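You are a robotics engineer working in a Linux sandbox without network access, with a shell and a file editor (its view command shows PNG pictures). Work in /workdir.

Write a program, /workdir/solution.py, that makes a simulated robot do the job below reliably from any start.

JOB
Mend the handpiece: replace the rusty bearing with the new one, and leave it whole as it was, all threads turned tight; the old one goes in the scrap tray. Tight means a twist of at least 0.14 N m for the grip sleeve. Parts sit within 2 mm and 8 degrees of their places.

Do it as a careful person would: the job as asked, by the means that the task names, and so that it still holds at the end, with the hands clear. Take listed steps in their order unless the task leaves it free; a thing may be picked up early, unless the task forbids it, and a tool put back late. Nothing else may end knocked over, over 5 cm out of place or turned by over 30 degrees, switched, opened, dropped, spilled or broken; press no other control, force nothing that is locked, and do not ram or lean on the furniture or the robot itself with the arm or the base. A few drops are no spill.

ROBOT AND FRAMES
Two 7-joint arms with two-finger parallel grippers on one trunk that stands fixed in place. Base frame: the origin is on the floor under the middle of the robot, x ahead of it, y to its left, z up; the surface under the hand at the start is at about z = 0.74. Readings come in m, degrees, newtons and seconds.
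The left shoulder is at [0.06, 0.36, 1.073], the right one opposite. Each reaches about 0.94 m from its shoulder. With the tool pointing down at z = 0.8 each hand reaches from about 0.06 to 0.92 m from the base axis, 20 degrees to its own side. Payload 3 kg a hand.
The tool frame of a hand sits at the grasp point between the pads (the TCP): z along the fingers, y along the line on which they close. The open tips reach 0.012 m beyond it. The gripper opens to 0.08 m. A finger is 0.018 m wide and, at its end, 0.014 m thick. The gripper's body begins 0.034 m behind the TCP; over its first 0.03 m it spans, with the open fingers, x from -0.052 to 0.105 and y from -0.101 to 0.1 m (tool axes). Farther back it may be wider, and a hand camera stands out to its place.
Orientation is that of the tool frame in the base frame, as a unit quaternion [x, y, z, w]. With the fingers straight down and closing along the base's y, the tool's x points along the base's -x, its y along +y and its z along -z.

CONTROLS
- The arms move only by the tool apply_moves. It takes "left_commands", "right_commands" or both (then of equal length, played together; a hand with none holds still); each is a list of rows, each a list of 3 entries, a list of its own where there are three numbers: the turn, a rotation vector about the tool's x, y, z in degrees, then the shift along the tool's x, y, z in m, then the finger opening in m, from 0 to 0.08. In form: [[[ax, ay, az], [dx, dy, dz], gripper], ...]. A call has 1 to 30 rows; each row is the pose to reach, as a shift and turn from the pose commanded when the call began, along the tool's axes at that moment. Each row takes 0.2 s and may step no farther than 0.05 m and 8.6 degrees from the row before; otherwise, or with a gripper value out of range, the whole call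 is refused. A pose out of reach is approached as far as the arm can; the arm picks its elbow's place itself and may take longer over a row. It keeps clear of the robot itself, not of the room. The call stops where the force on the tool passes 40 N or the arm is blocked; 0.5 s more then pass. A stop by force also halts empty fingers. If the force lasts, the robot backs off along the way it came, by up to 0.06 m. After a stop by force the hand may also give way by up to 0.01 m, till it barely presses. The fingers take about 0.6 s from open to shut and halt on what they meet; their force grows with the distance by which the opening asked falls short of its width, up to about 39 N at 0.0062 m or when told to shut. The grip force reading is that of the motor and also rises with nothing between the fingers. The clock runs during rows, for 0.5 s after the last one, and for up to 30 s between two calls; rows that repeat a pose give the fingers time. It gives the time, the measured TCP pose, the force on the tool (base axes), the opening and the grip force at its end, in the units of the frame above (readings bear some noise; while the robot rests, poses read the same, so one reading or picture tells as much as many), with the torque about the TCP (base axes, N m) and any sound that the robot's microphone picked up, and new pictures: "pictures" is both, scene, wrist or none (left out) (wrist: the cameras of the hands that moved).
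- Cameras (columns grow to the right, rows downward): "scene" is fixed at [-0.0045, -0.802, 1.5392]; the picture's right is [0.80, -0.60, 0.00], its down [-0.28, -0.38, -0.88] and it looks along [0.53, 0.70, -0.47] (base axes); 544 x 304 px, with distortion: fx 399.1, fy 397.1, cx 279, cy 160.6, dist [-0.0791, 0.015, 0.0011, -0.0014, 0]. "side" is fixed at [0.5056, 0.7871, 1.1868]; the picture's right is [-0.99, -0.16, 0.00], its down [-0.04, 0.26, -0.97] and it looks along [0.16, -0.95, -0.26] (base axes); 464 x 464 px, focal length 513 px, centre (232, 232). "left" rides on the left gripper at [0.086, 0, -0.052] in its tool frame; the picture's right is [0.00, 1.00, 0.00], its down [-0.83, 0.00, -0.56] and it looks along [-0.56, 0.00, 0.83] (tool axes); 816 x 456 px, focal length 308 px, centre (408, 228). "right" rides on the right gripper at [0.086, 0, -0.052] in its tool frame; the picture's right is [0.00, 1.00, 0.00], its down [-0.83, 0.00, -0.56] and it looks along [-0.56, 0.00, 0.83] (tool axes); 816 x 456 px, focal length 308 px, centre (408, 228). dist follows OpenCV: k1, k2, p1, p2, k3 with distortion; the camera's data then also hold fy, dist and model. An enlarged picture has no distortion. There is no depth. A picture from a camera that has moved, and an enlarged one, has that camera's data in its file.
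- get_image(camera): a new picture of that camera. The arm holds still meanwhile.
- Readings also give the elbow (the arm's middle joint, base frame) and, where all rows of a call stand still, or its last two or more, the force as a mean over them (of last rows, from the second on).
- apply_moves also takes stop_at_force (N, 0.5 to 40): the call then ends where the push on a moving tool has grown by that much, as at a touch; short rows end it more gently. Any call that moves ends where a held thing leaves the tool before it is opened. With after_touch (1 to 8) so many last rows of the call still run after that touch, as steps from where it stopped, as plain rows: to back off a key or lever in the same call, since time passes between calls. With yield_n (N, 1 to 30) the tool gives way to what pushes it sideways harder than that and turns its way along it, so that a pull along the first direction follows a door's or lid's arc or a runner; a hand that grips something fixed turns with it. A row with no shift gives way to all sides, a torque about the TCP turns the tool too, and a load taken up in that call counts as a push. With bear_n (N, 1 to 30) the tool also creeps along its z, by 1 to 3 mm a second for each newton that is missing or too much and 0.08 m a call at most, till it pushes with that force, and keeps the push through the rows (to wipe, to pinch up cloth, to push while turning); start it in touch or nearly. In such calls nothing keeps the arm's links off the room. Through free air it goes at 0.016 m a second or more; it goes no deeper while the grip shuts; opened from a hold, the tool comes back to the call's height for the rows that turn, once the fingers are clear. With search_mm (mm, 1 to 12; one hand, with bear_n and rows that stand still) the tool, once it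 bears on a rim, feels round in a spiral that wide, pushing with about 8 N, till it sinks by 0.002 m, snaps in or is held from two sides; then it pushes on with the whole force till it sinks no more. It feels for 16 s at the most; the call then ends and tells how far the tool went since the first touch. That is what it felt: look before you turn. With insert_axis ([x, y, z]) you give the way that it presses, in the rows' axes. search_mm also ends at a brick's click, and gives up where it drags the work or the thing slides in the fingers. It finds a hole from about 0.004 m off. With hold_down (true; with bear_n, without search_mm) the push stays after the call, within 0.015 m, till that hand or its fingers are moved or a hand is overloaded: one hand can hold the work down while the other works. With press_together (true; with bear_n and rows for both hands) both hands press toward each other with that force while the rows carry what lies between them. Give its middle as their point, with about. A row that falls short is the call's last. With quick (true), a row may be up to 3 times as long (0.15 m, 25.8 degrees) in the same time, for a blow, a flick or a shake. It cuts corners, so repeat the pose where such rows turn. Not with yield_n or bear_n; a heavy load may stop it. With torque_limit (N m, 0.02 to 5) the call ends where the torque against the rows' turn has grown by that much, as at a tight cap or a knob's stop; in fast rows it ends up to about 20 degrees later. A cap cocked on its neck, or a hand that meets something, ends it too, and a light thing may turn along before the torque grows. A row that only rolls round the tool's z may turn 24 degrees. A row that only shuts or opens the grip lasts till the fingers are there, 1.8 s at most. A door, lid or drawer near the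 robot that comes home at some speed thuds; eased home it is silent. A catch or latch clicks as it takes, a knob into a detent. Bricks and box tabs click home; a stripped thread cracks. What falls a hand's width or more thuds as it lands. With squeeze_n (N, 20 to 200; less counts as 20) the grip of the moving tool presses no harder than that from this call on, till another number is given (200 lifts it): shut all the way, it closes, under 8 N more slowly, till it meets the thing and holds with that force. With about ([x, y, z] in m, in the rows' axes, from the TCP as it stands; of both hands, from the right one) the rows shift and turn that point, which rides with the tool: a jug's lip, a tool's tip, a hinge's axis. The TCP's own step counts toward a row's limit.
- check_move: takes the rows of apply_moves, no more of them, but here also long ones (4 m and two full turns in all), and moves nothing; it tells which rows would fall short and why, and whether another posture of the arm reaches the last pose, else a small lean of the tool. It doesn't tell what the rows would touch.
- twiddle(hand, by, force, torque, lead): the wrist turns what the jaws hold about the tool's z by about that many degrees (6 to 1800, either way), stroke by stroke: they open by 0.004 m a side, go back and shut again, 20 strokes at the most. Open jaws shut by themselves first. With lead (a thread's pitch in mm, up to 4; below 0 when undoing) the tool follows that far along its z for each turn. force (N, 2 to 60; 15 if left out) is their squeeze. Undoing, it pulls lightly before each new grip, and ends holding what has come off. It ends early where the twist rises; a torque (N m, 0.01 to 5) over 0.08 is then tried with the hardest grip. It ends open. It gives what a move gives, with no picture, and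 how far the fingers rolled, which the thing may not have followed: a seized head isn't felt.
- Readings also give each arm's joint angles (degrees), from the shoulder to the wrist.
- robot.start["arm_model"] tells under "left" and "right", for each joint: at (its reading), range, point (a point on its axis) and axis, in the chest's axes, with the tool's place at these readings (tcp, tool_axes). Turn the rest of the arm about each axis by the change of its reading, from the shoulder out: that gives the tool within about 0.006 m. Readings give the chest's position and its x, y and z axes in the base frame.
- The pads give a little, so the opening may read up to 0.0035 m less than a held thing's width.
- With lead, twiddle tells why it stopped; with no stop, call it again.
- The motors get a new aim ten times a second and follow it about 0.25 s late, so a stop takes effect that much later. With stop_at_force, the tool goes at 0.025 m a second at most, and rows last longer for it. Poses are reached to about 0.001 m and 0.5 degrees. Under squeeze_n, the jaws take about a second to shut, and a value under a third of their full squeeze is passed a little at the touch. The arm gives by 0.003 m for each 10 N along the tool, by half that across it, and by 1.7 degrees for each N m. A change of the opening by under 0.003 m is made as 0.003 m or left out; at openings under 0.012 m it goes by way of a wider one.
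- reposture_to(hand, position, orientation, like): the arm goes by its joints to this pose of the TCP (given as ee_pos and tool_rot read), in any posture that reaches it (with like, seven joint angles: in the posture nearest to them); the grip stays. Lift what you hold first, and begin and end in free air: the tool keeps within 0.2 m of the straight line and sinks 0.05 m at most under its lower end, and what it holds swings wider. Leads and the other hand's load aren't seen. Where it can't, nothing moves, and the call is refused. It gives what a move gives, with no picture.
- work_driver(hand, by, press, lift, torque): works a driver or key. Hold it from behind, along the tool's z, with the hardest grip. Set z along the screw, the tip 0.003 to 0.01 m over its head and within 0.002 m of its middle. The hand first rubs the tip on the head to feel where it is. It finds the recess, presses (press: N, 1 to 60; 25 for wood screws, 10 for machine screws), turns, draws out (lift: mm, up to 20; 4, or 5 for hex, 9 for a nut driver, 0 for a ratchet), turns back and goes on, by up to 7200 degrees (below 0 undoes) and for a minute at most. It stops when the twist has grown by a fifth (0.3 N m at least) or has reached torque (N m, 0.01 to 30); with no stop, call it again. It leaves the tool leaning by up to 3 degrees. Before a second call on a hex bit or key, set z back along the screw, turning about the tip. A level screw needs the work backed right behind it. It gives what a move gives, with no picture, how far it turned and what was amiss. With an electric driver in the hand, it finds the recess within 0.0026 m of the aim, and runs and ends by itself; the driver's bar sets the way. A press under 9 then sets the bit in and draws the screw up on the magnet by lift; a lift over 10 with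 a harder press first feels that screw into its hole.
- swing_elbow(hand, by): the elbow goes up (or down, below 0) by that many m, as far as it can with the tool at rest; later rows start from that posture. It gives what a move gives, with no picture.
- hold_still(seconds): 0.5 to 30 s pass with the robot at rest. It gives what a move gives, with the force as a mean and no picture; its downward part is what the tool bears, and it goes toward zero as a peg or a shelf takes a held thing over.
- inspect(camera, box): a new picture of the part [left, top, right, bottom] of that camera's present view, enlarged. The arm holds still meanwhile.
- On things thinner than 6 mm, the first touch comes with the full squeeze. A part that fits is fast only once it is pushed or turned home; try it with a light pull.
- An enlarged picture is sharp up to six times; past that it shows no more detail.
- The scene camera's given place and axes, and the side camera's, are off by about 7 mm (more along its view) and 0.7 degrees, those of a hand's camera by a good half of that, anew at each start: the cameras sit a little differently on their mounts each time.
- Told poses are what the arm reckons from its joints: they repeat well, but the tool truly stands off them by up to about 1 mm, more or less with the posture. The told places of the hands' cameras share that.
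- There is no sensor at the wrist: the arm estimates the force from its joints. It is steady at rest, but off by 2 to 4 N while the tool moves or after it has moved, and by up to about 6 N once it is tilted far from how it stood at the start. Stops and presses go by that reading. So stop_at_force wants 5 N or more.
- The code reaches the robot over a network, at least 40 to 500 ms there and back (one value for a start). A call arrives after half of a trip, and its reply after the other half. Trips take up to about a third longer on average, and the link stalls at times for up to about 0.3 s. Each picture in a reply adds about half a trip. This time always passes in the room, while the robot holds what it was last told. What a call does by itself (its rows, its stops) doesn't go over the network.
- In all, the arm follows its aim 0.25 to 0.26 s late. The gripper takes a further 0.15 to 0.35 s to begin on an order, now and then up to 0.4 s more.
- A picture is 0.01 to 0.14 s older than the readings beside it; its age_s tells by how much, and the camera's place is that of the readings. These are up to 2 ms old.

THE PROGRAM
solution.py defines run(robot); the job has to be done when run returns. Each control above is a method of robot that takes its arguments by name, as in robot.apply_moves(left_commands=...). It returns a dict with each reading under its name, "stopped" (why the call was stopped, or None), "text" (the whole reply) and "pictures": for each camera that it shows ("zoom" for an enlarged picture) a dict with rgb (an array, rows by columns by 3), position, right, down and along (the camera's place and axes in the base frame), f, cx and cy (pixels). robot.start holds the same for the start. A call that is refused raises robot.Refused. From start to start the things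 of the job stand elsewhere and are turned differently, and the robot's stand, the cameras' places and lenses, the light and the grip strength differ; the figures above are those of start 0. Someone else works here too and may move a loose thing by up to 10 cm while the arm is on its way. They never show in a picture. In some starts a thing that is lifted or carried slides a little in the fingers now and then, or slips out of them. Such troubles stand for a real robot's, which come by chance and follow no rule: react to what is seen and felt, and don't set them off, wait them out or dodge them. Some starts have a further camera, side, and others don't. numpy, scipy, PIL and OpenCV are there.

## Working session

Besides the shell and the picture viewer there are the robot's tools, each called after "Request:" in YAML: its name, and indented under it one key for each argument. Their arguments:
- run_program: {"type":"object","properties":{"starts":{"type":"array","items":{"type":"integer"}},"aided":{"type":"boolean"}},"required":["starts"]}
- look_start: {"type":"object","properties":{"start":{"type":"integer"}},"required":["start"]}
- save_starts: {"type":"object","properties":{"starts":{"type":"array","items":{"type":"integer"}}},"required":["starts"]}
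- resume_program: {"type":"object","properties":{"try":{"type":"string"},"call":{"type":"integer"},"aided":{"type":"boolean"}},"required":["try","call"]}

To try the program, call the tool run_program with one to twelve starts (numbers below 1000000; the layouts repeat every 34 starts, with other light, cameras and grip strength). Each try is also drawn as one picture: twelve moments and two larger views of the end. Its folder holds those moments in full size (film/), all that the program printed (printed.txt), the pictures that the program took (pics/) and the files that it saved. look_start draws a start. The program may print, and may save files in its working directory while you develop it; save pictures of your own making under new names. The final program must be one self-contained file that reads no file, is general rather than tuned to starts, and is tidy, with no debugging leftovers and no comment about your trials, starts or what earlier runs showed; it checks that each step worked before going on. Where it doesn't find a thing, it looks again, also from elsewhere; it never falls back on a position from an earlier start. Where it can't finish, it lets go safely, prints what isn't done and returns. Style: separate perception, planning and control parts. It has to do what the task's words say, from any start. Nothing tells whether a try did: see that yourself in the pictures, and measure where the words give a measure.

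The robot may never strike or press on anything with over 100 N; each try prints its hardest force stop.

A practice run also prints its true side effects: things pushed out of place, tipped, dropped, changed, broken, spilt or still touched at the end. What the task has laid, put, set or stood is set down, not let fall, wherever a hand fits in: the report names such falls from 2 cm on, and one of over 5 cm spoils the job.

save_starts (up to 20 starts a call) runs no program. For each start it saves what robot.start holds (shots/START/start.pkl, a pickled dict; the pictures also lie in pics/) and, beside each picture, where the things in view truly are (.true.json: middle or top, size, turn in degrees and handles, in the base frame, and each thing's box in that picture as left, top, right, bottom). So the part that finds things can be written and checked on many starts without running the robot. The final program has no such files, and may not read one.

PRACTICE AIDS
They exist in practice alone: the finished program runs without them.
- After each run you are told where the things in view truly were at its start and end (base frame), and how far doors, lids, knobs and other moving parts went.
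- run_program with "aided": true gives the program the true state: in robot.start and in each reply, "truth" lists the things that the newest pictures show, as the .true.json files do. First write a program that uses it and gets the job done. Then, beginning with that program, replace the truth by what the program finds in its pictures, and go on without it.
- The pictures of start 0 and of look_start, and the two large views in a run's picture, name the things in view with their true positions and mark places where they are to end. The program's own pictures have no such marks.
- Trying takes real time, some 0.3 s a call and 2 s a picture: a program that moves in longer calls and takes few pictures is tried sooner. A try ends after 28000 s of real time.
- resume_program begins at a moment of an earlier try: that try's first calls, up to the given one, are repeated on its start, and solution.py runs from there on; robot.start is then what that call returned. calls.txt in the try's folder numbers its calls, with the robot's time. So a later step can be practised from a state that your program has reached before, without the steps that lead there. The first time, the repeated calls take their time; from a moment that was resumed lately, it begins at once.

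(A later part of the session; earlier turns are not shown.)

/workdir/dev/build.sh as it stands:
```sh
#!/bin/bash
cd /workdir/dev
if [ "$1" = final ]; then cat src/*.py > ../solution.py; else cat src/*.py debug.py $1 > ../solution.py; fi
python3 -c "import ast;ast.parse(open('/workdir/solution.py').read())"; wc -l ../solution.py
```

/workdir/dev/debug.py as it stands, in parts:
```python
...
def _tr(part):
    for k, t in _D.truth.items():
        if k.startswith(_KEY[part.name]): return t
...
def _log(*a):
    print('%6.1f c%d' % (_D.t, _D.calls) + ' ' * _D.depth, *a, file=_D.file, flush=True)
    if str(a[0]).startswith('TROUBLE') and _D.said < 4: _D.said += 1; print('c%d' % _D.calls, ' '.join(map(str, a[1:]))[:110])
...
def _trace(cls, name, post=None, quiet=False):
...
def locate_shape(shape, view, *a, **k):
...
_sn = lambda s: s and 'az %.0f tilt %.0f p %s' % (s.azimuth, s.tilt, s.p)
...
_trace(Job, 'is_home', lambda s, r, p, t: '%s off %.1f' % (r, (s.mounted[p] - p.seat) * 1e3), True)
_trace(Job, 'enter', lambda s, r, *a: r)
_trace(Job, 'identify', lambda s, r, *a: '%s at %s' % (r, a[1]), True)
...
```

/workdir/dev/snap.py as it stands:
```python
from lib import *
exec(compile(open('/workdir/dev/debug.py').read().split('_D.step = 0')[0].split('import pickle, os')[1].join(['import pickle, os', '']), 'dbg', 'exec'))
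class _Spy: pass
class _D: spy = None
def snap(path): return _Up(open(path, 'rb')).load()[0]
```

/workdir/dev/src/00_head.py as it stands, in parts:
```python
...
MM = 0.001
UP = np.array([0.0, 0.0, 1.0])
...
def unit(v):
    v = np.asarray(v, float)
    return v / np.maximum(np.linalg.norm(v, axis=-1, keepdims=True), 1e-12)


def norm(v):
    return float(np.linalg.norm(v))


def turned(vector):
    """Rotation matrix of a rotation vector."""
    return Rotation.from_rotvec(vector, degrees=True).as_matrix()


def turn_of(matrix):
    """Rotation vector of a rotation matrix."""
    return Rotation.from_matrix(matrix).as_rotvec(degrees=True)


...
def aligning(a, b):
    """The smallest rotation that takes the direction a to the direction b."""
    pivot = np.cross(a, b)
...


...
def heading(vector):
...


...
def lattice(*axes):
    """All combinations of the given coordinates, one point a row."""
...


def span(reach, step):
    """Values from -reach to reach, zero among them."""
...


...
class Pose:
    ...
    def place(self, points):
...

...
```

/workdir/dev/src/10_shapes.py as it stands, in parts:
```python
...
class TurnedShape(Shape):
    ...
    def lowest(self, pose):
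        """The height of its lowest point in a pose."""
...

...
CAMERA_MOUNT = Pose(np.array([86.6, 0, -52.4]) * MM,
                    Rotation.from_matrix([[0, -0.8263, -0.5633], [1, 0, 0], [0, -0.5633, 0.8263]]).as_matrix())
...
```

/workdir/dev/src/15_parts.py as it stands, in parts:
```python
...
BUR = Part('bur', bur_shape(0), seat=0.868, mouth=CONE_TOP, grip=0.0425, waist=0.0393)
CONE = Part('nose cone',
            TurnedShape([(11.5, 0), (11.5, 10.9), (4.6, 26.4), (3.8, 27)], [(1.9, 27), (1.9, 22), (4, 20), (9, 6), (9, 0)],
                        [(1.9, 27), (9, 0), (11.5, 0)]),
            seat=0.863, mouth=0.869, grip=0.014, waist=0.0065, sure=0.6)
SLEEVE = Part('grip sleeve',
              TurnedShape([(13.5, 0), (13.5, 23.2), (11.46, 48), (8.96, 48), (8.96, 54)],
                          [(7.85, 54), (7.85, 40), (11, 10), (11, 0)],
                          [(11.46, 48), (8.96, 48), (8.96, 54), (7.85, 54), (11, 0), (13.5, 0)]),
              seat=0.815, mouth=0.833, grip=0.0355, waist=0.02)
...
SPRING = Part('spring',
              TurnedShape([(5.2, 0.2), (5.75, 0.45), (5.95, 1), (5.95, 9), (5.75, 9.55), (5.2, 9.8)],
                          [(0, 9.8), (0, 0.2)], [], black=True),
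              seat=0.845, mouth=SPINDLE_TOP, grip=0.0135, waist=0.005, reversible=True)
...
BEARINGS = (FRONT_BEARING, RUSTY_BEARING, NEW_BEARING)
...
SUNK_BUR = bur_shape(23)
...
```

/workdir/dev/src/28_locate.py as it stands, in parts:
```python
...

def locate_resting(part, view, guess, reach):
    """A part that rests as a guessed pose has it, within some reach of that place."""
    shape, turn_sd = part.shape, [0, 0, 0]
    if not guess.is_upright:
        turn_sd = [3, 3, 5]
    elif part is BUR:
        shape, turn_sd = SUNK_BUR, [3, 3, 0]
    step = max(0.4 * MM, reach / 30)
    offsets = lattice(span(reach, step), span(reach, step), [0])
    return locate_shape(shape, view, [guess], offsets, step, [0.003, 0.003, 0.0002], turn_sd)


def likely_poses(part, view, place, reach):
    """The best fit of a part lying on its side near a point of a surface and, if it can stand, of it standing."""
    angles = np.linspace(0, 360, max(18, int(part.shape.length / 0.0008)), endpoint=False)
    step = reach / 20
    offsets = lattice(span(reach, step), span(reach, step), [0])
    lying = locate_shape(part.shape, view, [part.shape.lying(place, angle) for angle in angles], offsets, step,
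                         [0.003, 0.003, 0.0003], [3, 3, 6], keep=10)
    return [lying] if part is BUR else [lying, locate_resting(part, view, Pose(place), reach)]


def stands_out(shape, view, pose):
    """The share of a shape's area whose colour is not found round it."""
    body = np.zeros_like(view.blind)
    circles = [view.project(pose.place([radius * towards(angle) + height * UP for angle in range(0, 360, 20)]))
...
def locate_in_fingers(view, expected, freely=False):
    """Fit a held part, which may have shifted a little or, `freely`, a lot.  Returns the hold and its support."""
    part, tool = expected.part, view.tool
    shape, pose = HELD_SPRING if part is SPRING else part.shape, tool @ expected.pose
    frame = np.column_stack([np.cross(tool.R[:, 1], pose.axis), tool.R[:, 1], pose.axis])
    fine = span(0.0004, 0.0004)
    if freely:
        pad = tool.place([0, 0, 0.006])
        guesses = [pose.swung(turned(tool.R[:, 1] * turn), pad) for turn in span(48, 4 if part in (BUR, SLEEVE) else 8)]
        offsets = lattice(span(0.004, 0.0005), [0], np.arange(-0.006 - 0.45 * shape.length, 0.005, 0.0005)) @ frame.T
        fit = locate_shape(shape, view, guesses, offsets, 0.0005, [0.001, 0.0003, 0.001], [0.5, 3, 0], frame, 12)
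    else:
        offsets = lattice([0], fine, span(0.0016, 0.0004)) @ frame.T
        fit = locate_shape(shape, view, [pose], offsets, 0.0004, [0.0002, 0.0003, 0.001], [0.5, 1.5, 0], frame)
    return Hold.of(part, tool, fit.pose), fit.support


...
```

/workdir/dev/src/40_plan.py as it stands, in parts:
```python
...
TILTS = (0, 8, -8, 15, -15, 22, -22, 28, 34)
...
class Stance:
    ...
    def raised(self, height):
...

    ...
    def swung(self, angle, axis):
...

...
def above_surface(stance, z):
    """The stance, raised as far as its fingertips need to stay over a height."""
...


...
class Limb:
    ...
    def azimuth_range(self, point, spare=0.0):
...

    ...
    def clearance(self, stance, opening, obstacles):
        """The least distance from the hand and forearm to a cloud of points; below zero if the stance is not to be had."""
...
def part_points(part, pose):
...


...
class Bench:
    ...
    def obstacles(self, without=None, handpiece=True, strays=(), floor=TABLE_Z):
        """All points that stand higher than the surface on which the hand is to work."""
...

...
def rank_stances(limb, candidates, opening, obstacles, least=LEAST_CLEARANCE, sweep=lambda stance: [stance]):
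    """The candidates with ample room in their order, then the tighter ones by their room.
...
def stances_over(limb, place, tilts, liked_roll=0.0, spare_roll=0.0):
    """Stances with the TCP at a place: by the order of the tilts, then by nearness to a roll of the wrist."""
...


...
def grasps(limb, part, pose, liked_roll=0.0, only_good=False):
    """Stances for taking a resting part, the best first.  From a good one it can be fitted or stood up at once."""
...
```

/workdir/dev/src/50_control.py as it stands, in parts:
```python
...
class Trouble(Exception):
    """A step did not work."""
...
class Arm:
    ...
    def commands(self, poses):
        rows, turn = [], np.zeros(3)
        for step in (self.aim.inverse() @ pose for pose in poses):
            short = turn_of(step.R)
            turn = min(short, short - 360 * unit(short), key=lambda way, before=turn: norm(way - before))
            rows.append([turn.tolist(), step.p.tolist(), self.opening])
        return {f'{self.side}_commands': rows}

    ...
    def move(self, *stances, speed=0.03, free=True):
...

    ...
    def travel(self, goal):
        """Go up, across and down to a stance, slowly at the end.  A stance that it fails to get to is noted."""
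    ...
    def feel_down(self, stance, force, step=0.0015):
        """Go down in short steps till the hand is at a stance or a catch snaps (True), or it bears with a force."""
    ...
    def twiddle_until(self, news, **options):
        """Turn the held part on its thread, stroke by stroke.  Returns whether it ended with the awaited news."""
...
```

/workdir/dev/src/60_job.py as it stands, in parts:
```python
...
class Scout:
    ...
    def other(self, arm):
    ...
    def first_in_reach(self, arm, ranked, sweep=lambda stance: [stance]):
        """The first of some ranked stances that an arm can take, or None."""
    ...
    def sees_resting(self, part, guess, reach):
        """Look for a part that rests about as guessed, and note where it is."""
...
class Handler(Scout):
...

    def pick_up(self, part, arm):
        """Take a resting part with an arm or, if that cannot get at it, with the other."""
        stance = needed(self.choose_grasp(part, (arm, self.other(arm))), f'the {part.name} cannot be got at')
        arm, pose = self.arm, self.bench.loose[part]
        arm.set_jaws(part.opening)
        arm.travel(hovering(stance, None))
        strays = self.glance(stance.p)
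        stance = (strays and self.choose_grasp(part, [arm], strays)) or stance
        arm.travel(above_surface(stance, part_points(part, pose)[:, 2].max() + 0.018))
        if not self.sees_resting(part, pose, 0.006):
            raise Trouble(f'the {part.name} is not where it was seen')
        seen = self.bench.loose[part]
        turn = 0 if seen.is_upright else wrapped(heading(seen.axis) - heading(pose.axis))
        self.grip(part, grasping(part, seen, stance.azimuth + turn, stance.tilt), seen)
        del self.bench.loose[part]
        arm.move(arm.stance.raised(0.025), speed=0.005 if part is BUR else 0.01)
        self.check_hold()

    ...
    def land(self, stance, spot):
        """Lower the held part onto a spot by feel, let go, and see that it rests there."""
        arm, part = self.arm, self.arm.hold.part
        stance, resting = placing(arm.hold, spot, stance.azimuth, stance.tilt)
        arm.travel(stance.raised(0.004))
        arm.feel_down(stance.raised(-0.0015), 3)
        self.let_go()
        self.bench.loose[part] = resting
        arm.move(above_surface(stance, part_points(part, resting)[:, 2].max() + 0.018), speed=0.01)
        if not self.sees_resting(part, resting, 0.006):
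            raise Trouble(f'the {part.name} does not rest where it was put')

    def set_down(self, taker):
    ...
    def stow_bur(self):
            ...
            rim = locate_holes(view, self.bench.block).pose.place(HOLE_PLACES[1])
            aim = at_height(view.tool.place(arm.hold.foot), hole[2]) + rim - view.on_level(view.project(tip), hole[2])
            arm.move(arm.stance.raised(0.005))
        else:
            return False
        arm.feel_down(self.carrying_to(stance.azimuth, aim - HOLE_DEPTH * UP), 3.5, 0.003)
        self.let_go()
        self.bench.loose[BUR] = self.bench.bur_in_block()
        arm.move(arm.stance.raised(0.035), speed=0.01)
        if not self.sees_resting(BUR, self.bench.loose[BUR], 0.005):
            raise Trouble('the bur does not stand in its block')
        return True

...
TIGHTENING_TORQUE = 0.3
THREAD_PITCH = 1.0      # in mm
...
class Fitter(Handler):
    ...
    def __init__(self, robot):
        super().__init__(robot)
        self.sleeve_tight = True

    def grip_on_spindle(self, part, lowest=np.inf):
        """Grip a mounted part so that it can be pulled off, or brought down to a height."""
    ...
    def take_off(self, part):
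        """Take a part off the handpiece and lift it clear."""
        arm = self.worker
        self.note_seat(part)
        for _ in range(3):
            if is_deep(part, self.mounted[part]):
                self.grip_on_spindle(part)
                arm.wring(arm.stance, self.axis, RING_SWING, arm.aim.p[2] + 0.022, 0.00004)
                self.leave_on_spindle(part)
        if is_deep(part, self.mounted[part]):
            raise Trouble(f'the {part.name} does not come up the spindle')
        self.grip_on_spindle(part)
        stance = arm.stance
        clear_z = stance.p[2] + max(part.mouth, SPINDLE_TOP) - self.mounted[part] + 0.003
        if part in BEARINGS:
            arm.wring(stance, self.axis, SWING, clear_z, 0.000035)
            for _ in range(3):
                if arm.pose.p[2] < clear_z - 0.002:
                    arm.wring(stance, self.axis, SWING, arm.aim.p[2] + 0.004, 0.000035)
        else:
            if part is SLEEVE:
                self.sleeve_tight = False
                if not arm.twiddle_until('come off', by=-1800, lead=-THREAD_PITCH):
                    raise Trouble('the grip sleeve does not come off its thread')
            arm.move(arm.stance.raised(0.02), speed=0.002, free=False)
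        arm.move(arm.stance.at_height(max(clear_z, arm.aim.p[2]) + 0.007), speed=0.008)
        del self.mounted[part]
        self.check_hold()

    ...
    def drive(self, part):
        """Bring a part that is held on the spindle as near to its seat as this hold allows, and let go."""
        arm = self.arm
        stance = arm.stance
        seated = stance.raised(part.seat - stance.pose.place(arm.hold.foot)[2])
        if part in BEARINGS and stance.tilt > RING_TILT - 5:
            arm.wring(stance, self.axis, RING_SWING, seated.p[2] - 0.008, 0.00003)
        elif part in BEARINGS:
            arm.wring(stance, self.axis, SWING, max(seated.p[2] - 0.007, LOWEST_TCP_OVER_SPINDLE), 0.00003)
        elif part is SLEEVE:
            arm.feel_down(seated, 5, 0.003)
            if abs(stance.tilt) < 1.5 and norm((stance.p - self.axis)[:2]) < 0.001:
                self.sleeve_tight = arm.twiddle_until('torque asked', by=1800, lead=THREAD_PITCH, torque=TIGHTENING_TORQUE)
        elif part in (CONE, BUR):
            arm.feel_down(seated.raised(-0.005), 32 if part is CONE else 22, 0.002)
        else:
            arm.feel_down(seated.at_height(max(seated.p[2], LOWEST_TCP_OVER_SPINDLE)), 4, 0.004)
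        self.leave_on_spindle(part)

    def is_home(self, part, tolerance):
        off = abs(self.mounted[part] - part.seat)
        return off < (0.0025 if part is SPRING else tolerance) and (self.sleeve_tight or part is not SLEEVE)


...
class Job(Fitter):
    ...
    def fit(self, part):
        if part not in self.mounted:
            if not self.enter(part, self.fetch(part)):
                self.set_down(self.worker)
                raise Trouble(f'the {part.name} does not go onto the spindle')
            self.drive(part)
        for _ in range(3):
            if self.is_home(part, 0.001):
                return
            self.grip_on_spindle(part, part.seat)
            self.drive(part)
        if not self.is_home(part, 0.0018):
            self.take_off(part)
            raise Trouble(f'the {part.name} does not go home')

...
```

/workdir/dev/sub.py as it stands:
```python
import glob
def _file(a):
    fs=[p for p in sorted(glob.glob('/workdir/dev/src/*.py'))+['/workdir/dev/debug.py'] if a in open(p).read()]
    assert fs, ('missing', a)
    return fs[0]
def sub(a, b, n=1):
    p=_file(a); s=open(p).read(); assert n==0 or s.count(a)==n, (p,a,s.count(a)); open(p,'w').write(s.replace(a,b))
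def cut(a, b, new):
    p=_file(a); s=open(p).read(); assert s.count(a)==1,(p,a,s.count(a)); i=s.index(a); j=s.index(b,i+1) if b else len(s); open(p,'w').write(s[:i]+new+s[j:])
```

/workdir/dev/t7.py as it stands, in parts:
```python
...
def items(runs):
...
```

```bash
cd /workdir/dev; python3 - <<'EOF'
from sub import *
sub('''            short = turn_of(step.R)
            turn = min(short, short - 360 * unit(short), key=lambda way, before=turn: norm(way - before))
''','''            short = turn_of(step.R)
            turn = short if norm(short - turn) < 180 else short - 360 * unit(short)
''')
cut('def locate_resting(','def likely_poses','''def locate_resting(part, view, guess, reach):
    """A part that rests as a guessed pose has it, within some reach of that place."""
    shape, guesses, turn_sd = part.shape, [guess], [0, 0, 0]
    if not guess.is_upright:
        turn_sd = [3, 3, 5]
    elif part is BUR:
        shape, turn_sd = SUNK_BUR, [3, 3, 0]
        guesses = [Pose(guess.p, turned(lean)) for lean in lattice(span(3, 3), span(3, 3), [0])]
    step = max(0.4 * MM, reach / 30)
    offsets = lattice(span(reach, step), span(reach, step), [0])
    return locate_shape(shape, view, guesses, offsets, step, [0.003, 0.003, 0.0002], turn_sd)


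def sight_plane(pose, tool):
    """Normal of the plane through a hand's camera and a part's axis.  One picture tells no more of the part's lean."""
    return unit(np.cross(pose.axis, pose.p - (tool @ CAMERA_MOUNT).p))


def set_in_planes(pose, pivot, normals):
    """A pose, swung about a point on its axis till the axis lies in two planes."""
    axis = np.cross(*normals)
    return pose.swung(aligning(pose.axis, axis * np.sign(axis @ pose.axis)), pose.place(pivot * UP))


''')
cut('        arm.travel(above_surface(stance, part_points(part, pose)[:, 2].max() + 0.018))\n        if not self.sees_resting(part, pose, 0.006)','        turn = 0 if seen.is_upright','''        aside = self.stance_aside(part, stance) if part is BUR and pose.is_upright else None
        planes = [self.look_closely(part, lookout) for lookout in (aside, stance) if lookout]
        seen = set_in_planes(self.bench.loose[part], part.waist, planes) if aside else self.bench.loose[part]
''')
sub('''    def pick_up(self, part, arm):
''','''    def stance_aside(self, part, stance):
        """A stance for looking at a standing part from about a quarter turn off a given one, or None."""
        candidates = [other for other in stances_over(self.arm.limb, stance.p + 0.03 * UP, TILTS, self.arm.roll)
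                      if 60 < abs(other.azimuth - stance.azimuth) < 110]
        return self.first_in_reach(self.arm, rank_stances(self.arm.limb, candidates, part.opening, self.bench.obstacles(part)))

    def look_closely(self, part, stance):
        """Place a resting part from just over a stance.  Returns the plane in which its axis is seen."""
        pose = self.bench.loose[part]
        self.arm.travel(above_surface(stance, part_points(part, pose)[:, 2].max() + 0.018))
        if not self.sees_resting(part, pose, 0.006):
            raise Trouble(f'the {part.name} does not rest where it should')
        return sight_plane(self.bench.loose[part], self.arm.pose)

    def pick_up(self, part, arm):
''')
sub('''        arm.move(above_surface(stance, part_points(part, resting)[:, 2].max() + 0.018), speed=0.01)
        if not self.sees_resting(part, resting, 0.006):
            raise Trouble(f'the {part.name} does not rest where it was put')
''','''        self.look_closely(part, arm.stance)
''')
sub('''        arm.move(arm.stance.raised(0.035), speed=0.01)
        if not self.sees_resting(BUR, self.bench.loose[BUR], 0.005):
            raise Trouble('the bur does not stand in its block')
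''','''        self.look_closely(BUR, arm.stance)
''')
sub("[0.0002, 0.0003, 0.001], [0.5, 1.5, 0], frame)","[0.0002, 0.0003, 0.001], [0.5, 0.7, 0], frame)")
# slack
sub("        self.sleeve_tight = True\n","        self.slack = set()      # the parts that still have to be turned tight or snapped in\n")
sub("""                self.sleeve_tight = False
""","")
sub("""        self.grip_on_spindle(part)
        stance = arm.stance
        clear_z""","""        self.grip_on_spindle(part)
        self.slack |= {part} & {SLEEVE, CONE, BUR}
        stance = arm.stance
        clear_z""")
cut("            if abs(stance.tilt) < 1.5 and norm(","        else:\n            arm.feel_down(seated.at_height","""            centred = abs(stance.tilt) < 1.5 and norm((stance.p - self.axis)[:2]) < 0.001
            if centred and arm.twiddle_until('torque asked', by=1800, lead=THREAD_PITCH, torque=TIGHTENING_TORQUE):
                self.slack.discard(part)
        elif part in (CONE, BUR):
            arm.feel_down(seated.raised(-0.005), 32 if part is CONE else 24, 0.002)
            if arm.clicked:
                self.slack.discard(part)
            elif arm.lag < 3 * arm.GIVE:
                del self.mounted[part]
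                raise Trouble(f'the {part.name} has gone down beside its place')
""")
cut("    def is_home(","\n\n# ====","""    def is_home(self, part, tolerance):
        return part not in self.slack and self.mounted[part] - part.seat < (0.0025 if part is SPRING else tolerance)
""")
sub("""            if self.is_home(part, 0.001):
""","""            if self.is_home(part, 0.001 if part in BEARINGS else 0.0018):
""")
sub("_trace(Job, 'enter'","_trace(Job, 'stance_aside', lambda s, r, *a: _sn(r), True)\n_sp = set_in_planes\ndef set_in_planes(*a):\n    r = _sp(*a); _log('   lean by planes', r.axis * 57.3, 'cross %.2f' % norm(np.cross(*a[2])), _tr(BUR) and _tr(BUR)['tilt']); return r\n_trace(Job, 'enter'")
EOF
./build.sh; python3 undef.py; cat > t4.py <<'EOF'
from snap import *
f=sorted(glob.glob('/workdir/runs/034_start1/s*.pkl'))[-2]
j = snap(f); b = j.bench; part=BUR
pose = b.loose[part]; print(f, pose.p, heading(pose.axis), part.shape.lowest(pose), pose.place(UP*part.waist))
print({p.name: q.p for p, q in b.loose.items()})
obs = b.obstacles(part, floor=part.shape.lowest(pose))
for arm in j.arms:
    limb = arm.limb; print(limb.azimuth_range(pose.p))
    print(arm.side, ' '.join('%d/%d:%d'%(round(s.azimuth), s.tilt, round(limb.clearance(s, part.opening, obs)*1e3)) for s in grasps(limb, part, pose, 0)))
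EOF
python3 t4.py
```

```text
2175 ../solution.py
undefined []
unused []
unknown attrs []
long lines [540, 892, 1565, 1670]
/workdir/runs/034_start1/s0736.pkl [ 0.634 -0.069  0.743] -138.89657046640895 0.7398618999143269 [ 0.604 -0.095  0.743]
{'rusty bearing': array([0.667, 0.109, 0.744]), 'bur': array([ 0.634, -0.069,  0.743])}
[-51.78186451145257, 248.21813548854743]
left 41/45:-57 41/41:-53 41/30:-37 221/-25:-26 221/-21:-16 221/-12:-4 221/0:-7 41/15:-23 221/15:-38 41/0:-23 221/30:-48 41/-12:-30 221/41:-28 41/-21:-48 41/-25:-53 221/45:-27
[101.87061411997357, 401.87061411997354]
right 401/45:-54 401/41:-57 401/30:-53 221/-25:-33 221/-21:-3 221/-12:-4 221/0:-7 401/15:-23 221/15:-38 401/0:-23 221/30:-48 401/-12:-30 221/41:-28 401/-21:-48 401/-25:-53 221/45:-27
```

Request:
run_program:
  starts: [35,38,39,42,45,49,55,60,61,62,36,37]
  aided: true

```text
start 35: the program ran to its end; ended at 1063 s after 534 calls; force stops 0; side effects: none; picture: runs/035_start35/film.png
truly, at the start (base frame, m): bearing middle [0.572, -0.107, 0.743], turned 26.0 degrees; grip sleeve middle [0.66, -0.07, 0.842], turned 90.0 degrees; nose cone middle [0.66, -0.07, 0.877], turned 90.0 degrees; grinding bur middle [0.66, -0.07, 0.892], turned 90.0 degrees; scrap tray top [0.667, 0.11, 0.744], turned -142.0 degrees; scrap tray middle [0.667, 0.11, 0.751], turned -142.0 degrees; leaflet middle [0.382, -0.055, 0.873], turned 91.0 degrees; bur block middle [0.58, -0.27, 0.75], turned 90.0 degrees
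truly, at the end (base frame, m): bearing middle [0.66, -0.07, 0.829], turned 3.0 degrees; grip sleeve middle [0.66, -0.07, 0.842], turned -91.0 degrees; nose cone middle [0.66, -0.07, 0.877], turned 91.0 degrees; grinding bur middle [0.66, -0.07, 0.892], turned 95.0 degrees; rusty bearing middle [0.667, 0.108, 0.747], turned 50.0 degrees; scrap tray top [0.667, 0.11, 0.744], turned -142.0 degrees

start 38: the program ran to its end; ended at 999 s after 562 calls; force stops 0; side effects: none; picture: runs/035_start38/film.png
truly, at the start (base frame, m): bearing middle [0.803, -0.056, 0.743], turned -110.0 degrees; grip sleeve middle [0.79, 0.07, 0.842], turned -90.0 degrees; nose cone middle [0.79, 0.07, 0.877], turned -90.0 degrees; grinding bur middle [0.79, 0.07, 0.892], turned -90.0 degrees; scrap tray top [0.783, -0.15, 0.744], turned -164.0 degrees
truly, at the end (base frame, m): bearing middle [0.79, 0.07, 0.829], turned -75.0 degrees; brass spacer middle [0.79, 0.07, 0.839], turned -90.0 degrees; preload spring middle [0.79, 0.07, 0.85], turned -90.0 degrees; red bearing middle [0.79, 0.07, 0.858], turned -90.0 degrees; grip sleeve middle [0.716, 0.05, 0.753], turned 169.0 degrees; nose cone middle [0.675, 0.051, 0.753], turned -113.0 degrees; grinding bur middle [0.87, 0.271, 0.769], turned -147.0 degrees; rusty bearing middle [0.785, -0.151, 0.747], turned -108.0 degrees; scrap tray top [0.783, -0.15, 0.744], turned -164.0 degrees
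c292 set_down : the left hand cannot get over [0.75  0.203 0.821]
c297 set_down : the left hand cannot get over [0.75  0.203 0.821]
c302 set_down : the left hand cannot get over [0.735 0.203 0.821]
c307 set_down : the left hand cannot get over [0.735 0.203 0.821]
Gave up: the grip sleeve cannot be got at.
Not done: fit the grip sleeve; fit the nose cone; fit the bur; see that the rusty bearing is in the scrap tray.

start 39: the program ran to its end; ended at 1161 s after 589 calls; force stops 0; side effects: none; picture: runs/035_start39/film.png
truly, at the start (base frame, m): bearing middle [0.785, 0.2, 0.743], turned -59.0 degrees; grip sleeve middle [0.79, 0.12, 0.842], turned -90.0 degrees; nose cone middle [0.79, 0.12, 0.877], turned -90.0 degrees; grinding bur middle [0.79, 0.12, 0.892], turned -90.0 degrees; scrap tray top [0.826, -0.022, 0.744], turned -111.0 degrees; scrap tray middle [0.826, -0.022, 0.751], turned -111.0 degrees
truly, at the end (base frame, m): bearing middle [0.79, 0.12, 0.829], turned 28.0 degrees; grip sleeve middle [0.79, 0.12, 0.842], turned -87.0 degrees; nose cone middle [0.79, 0.12, 0.877], turned -127.0 degrees; grinding bur middle [0.79, 0.12, 0.892], turned -68.0 degrees; rusty bearing middle [0.824, -0.022, 0.747], turned -120.0 degrees; scrap tray top [0.826, -0.022, 0.744], turned -111.0 degrees
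c468 pick_up : the nose cone does not rest where it should
c537 pick_up : the left hand cannot get over [0.87  0.317 0.826]

start 42: the program ran to its end; ended at 654 s after 326 calls; force stops 0; side effects: none; picture: runs/035_start42/film.png
truly, at the start (base frame, m): bearing middle [0.88, 0.079, 0.743], turned -103.0 degrees; grip sleeve middle [0.79, 0.17, 0.842], turned -90.0 degrees; nose cone middle [0.79, 0.17, 0.877], turned -90.0 degrees; grinding bur middle [0.79, 0.17, 0.892], turned -90.0 degrees; scrap tray top [0.651, 0.085, 0.744], turned -74.0 degrees
truly, at the end (base frame, m): bearing middle [0.88, 0.079, 0.743], turned -103.0 degrees; brass spacer middle [0.655, 0.23, 0.746], turned -88.0 degrees; preload spring middle [0.775, 0.065, 0.745], turned -28.0 degrees; red bearing middle [0.685, 0.185, 0.743], turned -39.0 degrees; grip sleeve middle [0.761, 0.275, 0.767], turned -79.0 degrees; nose cone middle [0.716, 0.23, 0.753], turned -72.0 degrees; grinding bur middle [0.871, 0.37, 0.769], turned 142.0 degrees; rusty bearing middle [0.65, 0.086, 0.747], turned -18.0 degrees; scrap tray top [0.651, 0.085, 0.744], turned -74.0 degrees
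c239 pick_up : the new bearing cannot be got at
c251 pick_up : the new bearing cannot be got at
c263 pick_up : the new bearing cannot be got at
c275 pick_up : the new bearing cannot be got at
Gave up: the new bearing cannot be got at.
Not done: fit the new bearing; fit the spacer; fit the spring; fit the front bearing; fit the grip sleeve; fit the nose cone; fit the bur; see that the rusty bearing is in the scrap tray.

start 45: the program ran to its end; ended at 1278 s after 683 calls; force stops 0; side effects: none; picture: runs/035_start45/film.png
truly, at the start (base frame, m): bearing middle [0.651, -0.051, 0.743], turned 38.0 degrees; grip sleeve middle [0.74, 0.07, 0.842], turned -90.0 degrees; nose cone middle [0.74, 0.07, 0.877], turned -90.0 degrees; grinding bur middle [0.74, 0.07, 0.892], turned -90.0 degrees; scrap tray top [0.718, -0.133, 0.744], turned -83.0 degrees
truly, at the end (base frame, m): bearing middle [0.74, 0.07, 0.83], turned 45.0 degrees; grip sleeve middle [0.74, 0.07, 0.842], turned -92.0 degrees; nose cone middle [0.74, 0.07, 0.877], turned -95.0 degrees; grinding bur middle [0.778, 0.104, 0.748], turned -116.0 degrees; rusty bearing middle [0.717, -0.132, 0.747], turned 120.0 degrees; scrap tray top [0.718, -0.133, 0.744], turned -82.0 degrees
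c487 fit : the left hand was stopped: stopped in row 10 (left hand): the held thing left the tool; the commanded po
c503 pick_up : the bur cannot be got at
c530 pick_up : the bur cannot be got at
c557 pick_up : the bur cannot be got at
Gave up: the bur cannot be got at.
Not done: fit the bur; see that the rusty bearing is in the scrap tray.

start 49: the program ran to its end; ended at 797 s after 415 calls; force stops 0; side effects: none; picture: runs/035_start49/film.png
truly, at the start (base frame, m): bearing middle [0.701, 0.124, 0.743], turned -135.0 degrees; grip sleeve middle [0.79, 0.22, 0.842], turned -90.0 degrees; nose cone middle [0.79, 0.22, 0.877], turned -90.0 degrees; grinding bur middle [0.79, 0.22, 0.892], turned -90.0 degrees; scrap tray top [0.86, 0.109, 0.744], turned 161.0 degrees
truly, at the end (base frame, m): bearing middle [0.79, 0.22, 0.83], turned -135.0 degrees; brass spacer middle [0.697, 0.2, 0.746], turned -142.0 degrees; preload spring middle [0.673, 0.28, 0.745], turned -94.0 degrees; red bearing middle [0.838, 0.325, 0.743], turned 154.0 degrees; grip sleeve middle [0.749, 0.31, 0.767], turned -76.0 degrees; nose cone middle [0.688, 0.22, 0.753], turned -96.0 degrees; grinding bur middle [0.869, 0.419, 0.769], turned 155.0 degrees; rusty bearing middle [0.857, 0.119, 0.747], turned 150.0 degrees; scrap tray top [0.86, 0.109, 0.744], turned 161.0 degrees
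c286 fit : the left hand was stopped: stopped in row 6 (left hand): the held thing left the tool; the commanded pos
c298 pick_up : the spacer cannot be got at
c307 pick_up : the spacer cannot be got at
c317 pick_up : the spacer cannot be got at
Gave up: the spacer cannot be got at.
Not done: fit the spacer; fit the spring; fit the front bearing; fit the grip sleeve; fit the nose cone; fit the bur; see that the rusty bearing is in the scrap tray.

start 55: the program ran to its end; ended at 754 s after 397 calls; force stops 0; side effects: hp spacer is still touched; picture: runs/035_start55/film.png
truly, at the start (base frame, m): bearing middle [0.666, 0.227, 0.743], turned 50.0 degrees; grip sleeve middle [0.79, 0.17, 0.842], turned -90.0 degrees; nose cone middle [0.79, 0.17, 0.877], turned -90.0 degrees; grinding bur middle [0.79, 0.17, 0.892], turned -90.0 degrees; scrap tray top [0.764, -0.057, 0.744], turned -152.0 degrees; scrap tray middle [0.764, -0.057, 0.751], turned -152.0 degrees
truly, at the end (base frame, m): bearing middle [0.79, 0.17, 0.83], turned 43.0 degrees; brass spacer middle [0.355, -0.452, 1.192], turned -36.0 degrees; preload spring middle [0.746, 0.303, 0.745], turned 5.0 degrees; red bearing middle [0.718, 0.248, 0.743], turned -83.0 degrees; grip sleeve middle [0.674, 0.098, 0.767], turned -96.0 degrees; nose cone middle [0.779, 0.263, 0.753], turned -168.0 degrees; grinding bur middle [0.869, 0.37, 0.769], turned 155.0 degrees; rusty bearing middle [0.76, -0.044, 0.747], turned -133.0 degrees; scrap tray top [0.764, -0.057, 0.744], turned -152.0 degrees
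c215 take_off : the left hand was stopped: stopped in row 5 (left hand): the held thing left the tool; the commande
c334 pick_up : the spacer does not rest where it should
c361 set_down : the right hand cannot get over [0.659 0.173 0.826]
c366 set_down : the right hand cannot get over [0.644 0.173 0.826]
Gave up: the right hand cannot get over [0.629 0.188 0.826].
Not done: fit the spacer; fit the spring; fit the front bearing; fit the grip sleeve; fit the nose cone; fit the bur; see that the rusty bearing is in the scrap tray.

start 60: the program ran to its end; ended at 578 s after 316 calls; force stops 0; side effects: none; picture: runs/035_start60/film.png
truly, at the start (base frame, m): bearing middle [0.83, 0.075, 0.743], turned -42.0 degrees; grip sleeve middle [0.79, 0.17, 0.842], turned -90.0 degrees; nose cone middle [0.79, 0.17, 0.877], turned -90.0 degrees; grinding bur middle [0.79, 0.17, 0.892], turned -90.0 degrees; scrap tray top [0.79, -0.021, 0.744], turned -177.0 degrees
truly, at the end (base frame, m): bearing middle [0.83, 0.075, 0.743], turned -42.0 degrees; brass spacer middle [0.731, 0.259, 0.746], turned -148.0 degrees; preload spring middle [0.791, 0.275, 0.745], turned -138.0 degrees; red bearing middle [0.746, 0.079, 0.743], turned 5.0 degrees; grip sleeve middle [0.701, 0.155, 0.767], turned -90.0 degrees; nose cone middle [0.702, 0.214, 0.753], turned -93.0 degrees; grinding bur middle [0.869, 0.369, 0.769], turned 133.0 degrees; rusty bearing middle [0.789, -0.029, 0.747], turned -121.0 degrees; scrap tray top [0.79, -0.021, 0.744], turned -177.0 degrees
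c250 pick_up : the left hand cannot get over [0.83  0.074 0.814]
c259 pick_up : the new bearing cannot be got at
c268 pick_up : the new bearing cannot be got at
c277 pick_up : the new bearing cannot be got at
Gave up: the new bearing cannot be got at.
Not done: fit the new bearing; fit the spacer; fit the spring; fit the front bearing; fit the grip sleeve; fit the nose cone; fit the bur; see that the rusty bearing is in the scrap tray.

start 61: the program ran to its end; ended at 1008 s after 536 calls; force stops 0; side effects: none; picture: runs/035_start61/film.png
truly, at the start (base frame, m): bearing middle [0.635, 0.261, 0.743], turned -4.0 degrees; grip sleeve middle [0.74, 0.22, 0.842], turned -90.0 degrees; nose cone middle [0.74, 0.22, 0.877], turned -90.0 degrees; grinding bur middle [0.74, 0.22, 0.892], turned -90.0 degrees; scrap tray top [0.624, 0.101, 0.744], turned -116.0 degrees; scrap tray middle [0.624, 0.101, 0.751], turned -116.0 degrees
truly, at the end (base frame, m): bearing middle [0.74, 0.22, 0.829], turned -11.0 degrees; grip sleeve middle [0.74, 0.22, 0.842], turned -80.0 degrees; nose cone middle [0.74, 0.22, 0.877], turned -88.0 degrees; grinding bur middle [0.74, 0.22, 0.892], turned -86.0 degrees; rusty bearing middle [0.624, 0.102, 0.747], turned -146.0 degrees; scrap tray top [0.624, 0.101, 0.744], turned -116.0 degrees

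start 62: the program ran to its end; ended at 1078 s after 562 calls; force stops 0; side effects: none; picture: runs/035_start62/film.png
truly, at the start (base frame, m): bearing middle [0.582, -0.002, 0.743], turned 92.0 degrees; grip sleeve middle [0.66, -0.07, 0.842], turned 90.0 degrees; nose cone middle [0.66, -0.07, 0.877], turned 90.0 degrees; grinding bur middle [0.66, -0.07, 0.892], turned 90.0 degrees; scrap tray top [0.777, 0.137, 0.744], turned 28.0 degrees; scrap tray middle [0.777, 0.137, 0.751], turned 28.0 degrees
truly, at the end (base frame, m): bearing middle [0.66, -0.069, 0.829], turned 103.0 degrees; grip sleeve middle [0.66, -0.07, 0.842], turned -88.0 degrees; nose cone middle [0.66, -0.07, 0.877], turned 91.0 degrees; grinding bur middle [0.66, -0.07, 0.892], turned 99.0 degrees; rusty bearing middle [0.776, 0.138, 0.747], turned 52.0 degrees; scrap tray top [0.777, 0.137, 0.744], turned 28.0 degrees

start 36: the program ran to its end; ended at 478 s after 305 calls; force stops 0; side effects: none; picture: runs/035_start36/film.png
truly, at the start (base frame, m): bearing middle [0.689, -0.001, 0.743], turned -58.0 degrees; grip sleeve middle [0.74, 0.12, 0.842], turned -90.0 degrees; nose cone middle [0.74, 0.12, 0.877], turned -90.0 degrees; grinding bur middle [0.74, 0.12, 0.892], turned -90.0 degrees; scrap tray top [0.784, -0.047, 0.744], turned 6.0 degrees; scrap tray middle [0.784, -0.047, 0.751], turned 6.0 degrees
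truly, at the end (base frame, m): bearing middle [0.689, -0.001, 0.743], turned -58.0 degrees; red bearing middle [0.74, 0.12, 0.858], turned -90.0 degrees; grip sleeve middle [0.74, 0.12, 0.842], turned -90.0 degrees; nose cone middle [0.581, 0.143, 0.749], turned -118.0 degrees; grinding bur middle [0.82, 0.32, 0.769], turned -79.0 degrees; scrap tray top [0.784, -0.047, 0.744], turned 6.0 degrees
truly, parts that move: top case trolley drawer slides from 0 (shut) to 355 (open) mm: 0 at the start, 0 to 0 on the way, 0 at the end
c95 set_down : the left hand was stopped: stopped in row 6 (left hand): the held thing left the tool; the commande
c302 search : the nose cone is nowhere to be seen
Gave up: the nose cone is nowhere to be seen.
Not done: take the nose cone off; take the grip sleeve off; take the front bearing off; take the spring off; take the spacer off; put the rusty bearing in the scrap tray; fit the new bearing; fit the spacer; fit the spring; fit the front bearing; fit the grip sleeve; fit the nose cone; fit the bur; see that the rusty bearing is in the scrap tray.

start 37: the program ran to its end; ended at 1065 s after 587 calls; force stops 0; side effects: none; picture: runs/035_start37/film.png
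truly, at the start (base frame, m): bearing middle [0.596, 0.231, 0.743], turned -161.0 degrees; grip sleeve middle [0.74, 0.17, 0.842], turned -90.0 degrees; nose cone middle [0.74, 0.17, 0.877], turned -90.0 degrees; grinding bur middle [0.74, 0.17, 0.892], turned -90.0 degrees; scrap tray top [0.75, -0.08, 0.744], turned -90.0 degrees
truly, at the end (base frame, m): bearing middle [0.74, 0.17, 0.829], turned 175.0 degrees; grip sleeve middle [0.74, 0.17, 0.842], turned -84.0 degrees; nose cone middle [0.74, 0.17, 0.877], turned -39.0 degrees; grinding bur middle [0.74, 0.17, 0.892], turned -89.0 degrees; rusty bearing middle [0.75, -0.081, 0.747], turned 114.0 degrees; scrap tray top [0.75, -0.08, 0.744], turned -90.0 degrees
c366 fit : the left hand was stopped: stopped in row 4 (left hand): the held thing left the tool; the commanded pos
```

```bash
cd /workdir/runs; for r in 45 49 55 36 37 38; do echo "== $r"; grep -B7 -m1 "left the tool\|thud" 035_start$r/log.txt | cut -c1-210; grep -m1 -A12 "left the tool\|thud" 035_start$r/log.txt | grep "fit o" | head -1 | cut -c1-170; done
```

```text
== 45
 929.7 c474     stance_aside bur az 108 tilt 0 p [0.8218 0.268  0.8174]
 935.5 c477      fit o068 bur sup 0.75 seen 1.00 at [0.8197 0.2712 0.7451] lean 5.2 err [0.1 0.4 0.4] tilt 6
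 941.5 c480      fit o069 bur sup 0.72 seen 1.00 at [0.8195 0.2707 0.745 ] lean 3.7 err [-0.6  0.4  0.4] tilt 6
 941.5 c480      lean by planes [ 2.8593 -3.2821 57.1344] cross 0.83 6
 946.5 c483     grip bur left p [0.8212 0.2684 0.7872] lag -0.2 w 0.0051 q7 -4 tilt 0
 948.2 c485       fit o070 bur sup 0.87 seen 0.74 at [0.818  0.2691 0.7711] lean 3.7 err [-1.5  0.9  0.4] tilt 4
 948.2 c485     check_hold  foot [ 2.5 -0.4 41.1] tilt -3.4 w 0.0051
 951.2 c487    ! ['heard: thud, thud', 'stopped in row 10 (left hand): the held thing left the tool; the commanded pose is now the measured one']
 957.6 c494      fit o071 bur sup 0.25 seen 1.00 at [0.8131 0.2712 0.745 ] lean 3.8 err [ 33.8 168.1  21.3] tilt 83
== 49
 592.9 c273 > fit spacer
 592.9 c273  > pick_up spacer
 592.9 c274     choose_grasp spacer az 198 tilt 0 p [0.6585 0.1754 0.7565]
 601.2 c280      fit o045 spacer sup 0.84 seen 1.00 at [0.6584 0.1751 0.74  ] lean 0.0 err [-0.6  0.1  0. ] tilt 0
 605.9 c283     grip spacer left p [0.6587 0.1748 0.7566] lag 0.1 w 0.0105 q7 29 tilt 0
 607.1 c285       fit o046 spacer sup 0.93 seen 0.57 at [0.6583 0.1753 0.7653] lean 0.4 err [-0.7  0.3  0.3] tilt 0
 607.1 c285     check_hold  foot [ 0.   0.1 16.3] tilt -0.3 w 0.0105
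 609.0 c286    ! ['heard: thud', 'stopped in row 6 (left hand): the held thing left the tool; the commanded pose is now the measured one']
 617.9 c295        fit o048 spacer sup 0.86 seen 1.00 at [0.698  0.1958 0.7459] lean 89.4 err [-2.7  0.5 -0. ] tilt 90
== 55
 377.6 c196      strays o041 ['[0.875 0.213] 72x10']
 384.0 c201     feel_down  False to 0.7541 p [0.7527 0.3138 0.755 ] lag 1.7 w 0.0104
 388.0 c205      fit o042 spring sup 0.98 seen 1.00 at [0.7455 0.3028 0.74  ] lean 0.0 err [-0.5 -0.2 -0.1] tilt 0
 388.0 c205 > lay_aside spacer
 388.0 c205  > take_off spacer
 397.0 c209      fit o043 spacer sup 0.71 seen 1.00 at [0.7902 0.1703 0.8328] lean 0.9 err [ 0.2  0.2 -0.2] tilt 0
 403.2 c213     grip spacer left p [0.7905 0.1701 0.8491] lag -0.3 w 0.0104 q7 0 tilt 0
 407.6 c215     ! ['stopped in row 5 (left hand): the held thing left the tool; the commanded pose is now the measured one']
 412.9 c220      fit o044 spacer sup 0.73 seen 1.00 at [0.791  0.1708 0.8325] lean 0.9 err [ 1.   0.7 -0.5] tilt 0
== 36
 111.3 c88       fit o018 nose cone sup 0.74 seen 0.72 at [0.7406 0.1195 0.8919] lean 0.2 err [ 0.7 -0.4 -0.6] tilt 0
 111.3 c89       fit o019 nose cone sup 0.88 seen 0.70 at [0.7395 0.12   0.8928] lean 0.4 err [-0.5  0.   0.3] tilt 0
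 111.3 c89     check_hold  foot [ 1.2  0.1 13.3] tilt 0.4 w 0.0217
 111.3 c89  > set_down 
 111.3 c90     choose_landing  az 152 tilt 0 p [0.6371 0.1193 0.7533]
 116.1 c93       fit o020 nose cone sup 0.92 seen 0.76 at [0.6367 0.1196 0.8258] lean 0.2 err [-0.2  0.6  0.3] tilt 1
 116.1 c93     check_hold  foot [ 1.2  0.1 15. ] tilt 0.3 w 0.0217
 118.0 c95     ! ['stopped in row 6 (left hand): the held thing left the tool; the commanded pose is now the measured one']
 129.0 c103        fit o022 nose cone sup 0.53 seen 1.00 at [0.5757 0.1354 0.7514] lean 89.6 err [4.  2.2 2.5] tilt 112
== 37
 688.9 c354 > fit front bearing
 688.9 c354  > pick_up front bearing
 688.9 c355     choose_grasp front bearing az 130 tilt 0 p [0.648  0.2014 0.753 ]
 696.5 c361      fit o058 front bearing sup 0.89 seen 1.00 at [0.648  0.2017 0.74  ] lean 0.0 err [-0.   0.7  0. ] tilt 0
 700.0 c363     grip front bearing left p [0.6481 0.2017 0.7535] lag 0.4 w 0.0130 q7 -26 tilt 0
 701.1 c365       fit o059 front bearing sup 0.88 seen 0.71 at [0.6476 0.2019 0.765 ] lean 0.1 err [-0.4  0.9  0. ] tilt 0
 701.1 c365     check_hold  foot [-0.  0. 13.] tilt 0.1 w 0.0130
 702.5 c366    ! ['stopped in row 4 (left hand): the held thing left the tool; the commanded pose is now the measured one']
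 711.9 c375        fit o061 front bearing sup 0.52 seen 1.00 at [0.6663 0.1828 0.7475] lean 89.9 err [0.8 3.4 4.5] tilt 180
== 38
 883.5 c476 > fit grip sleeve
 883.5 c476  > pick_up grip sleeve
 883.5 c477     choose_grasp grip sleeve az 156 tilt 0 p [0.7195 0.1281 0.7755]
 891.3 c483      fit o071 grip sleeve sup 0.71 seen 1.00 at [0.7197 0.128  0.74  ] lean 0.0 err [-0.3 -0.   0. ] tilt 0
 895.2 c485     grip grip sleeve left p [0.7199 0.1281 0.7755] lag 0.0 w 0.0241 q7 -23 tilt 0
 896.4 c487       fit o072 grip sleeve sup 0.81 seen 0.87 at [0.7192 0.1277 0.7652] lean 0.3 err [ 0.1 -0.2  0.2] tilt 0
 896.4 c487     check_hold  foot [-0.2  0.  35.4] tilt 0.5 w 0.0241
 898.2 c488    ! ['heard: thud', 'stopped in row 5 (left hand): the held thing left the tool; the commanded pose is now the measured one']
 906.3 c496        fit o074 grip sleeve sup 0.74 seen 1.00 at [0.7206 0.0761 0.7544] lean 92.0 err [ 0.5 -0.5  0.5] tilt 96
```

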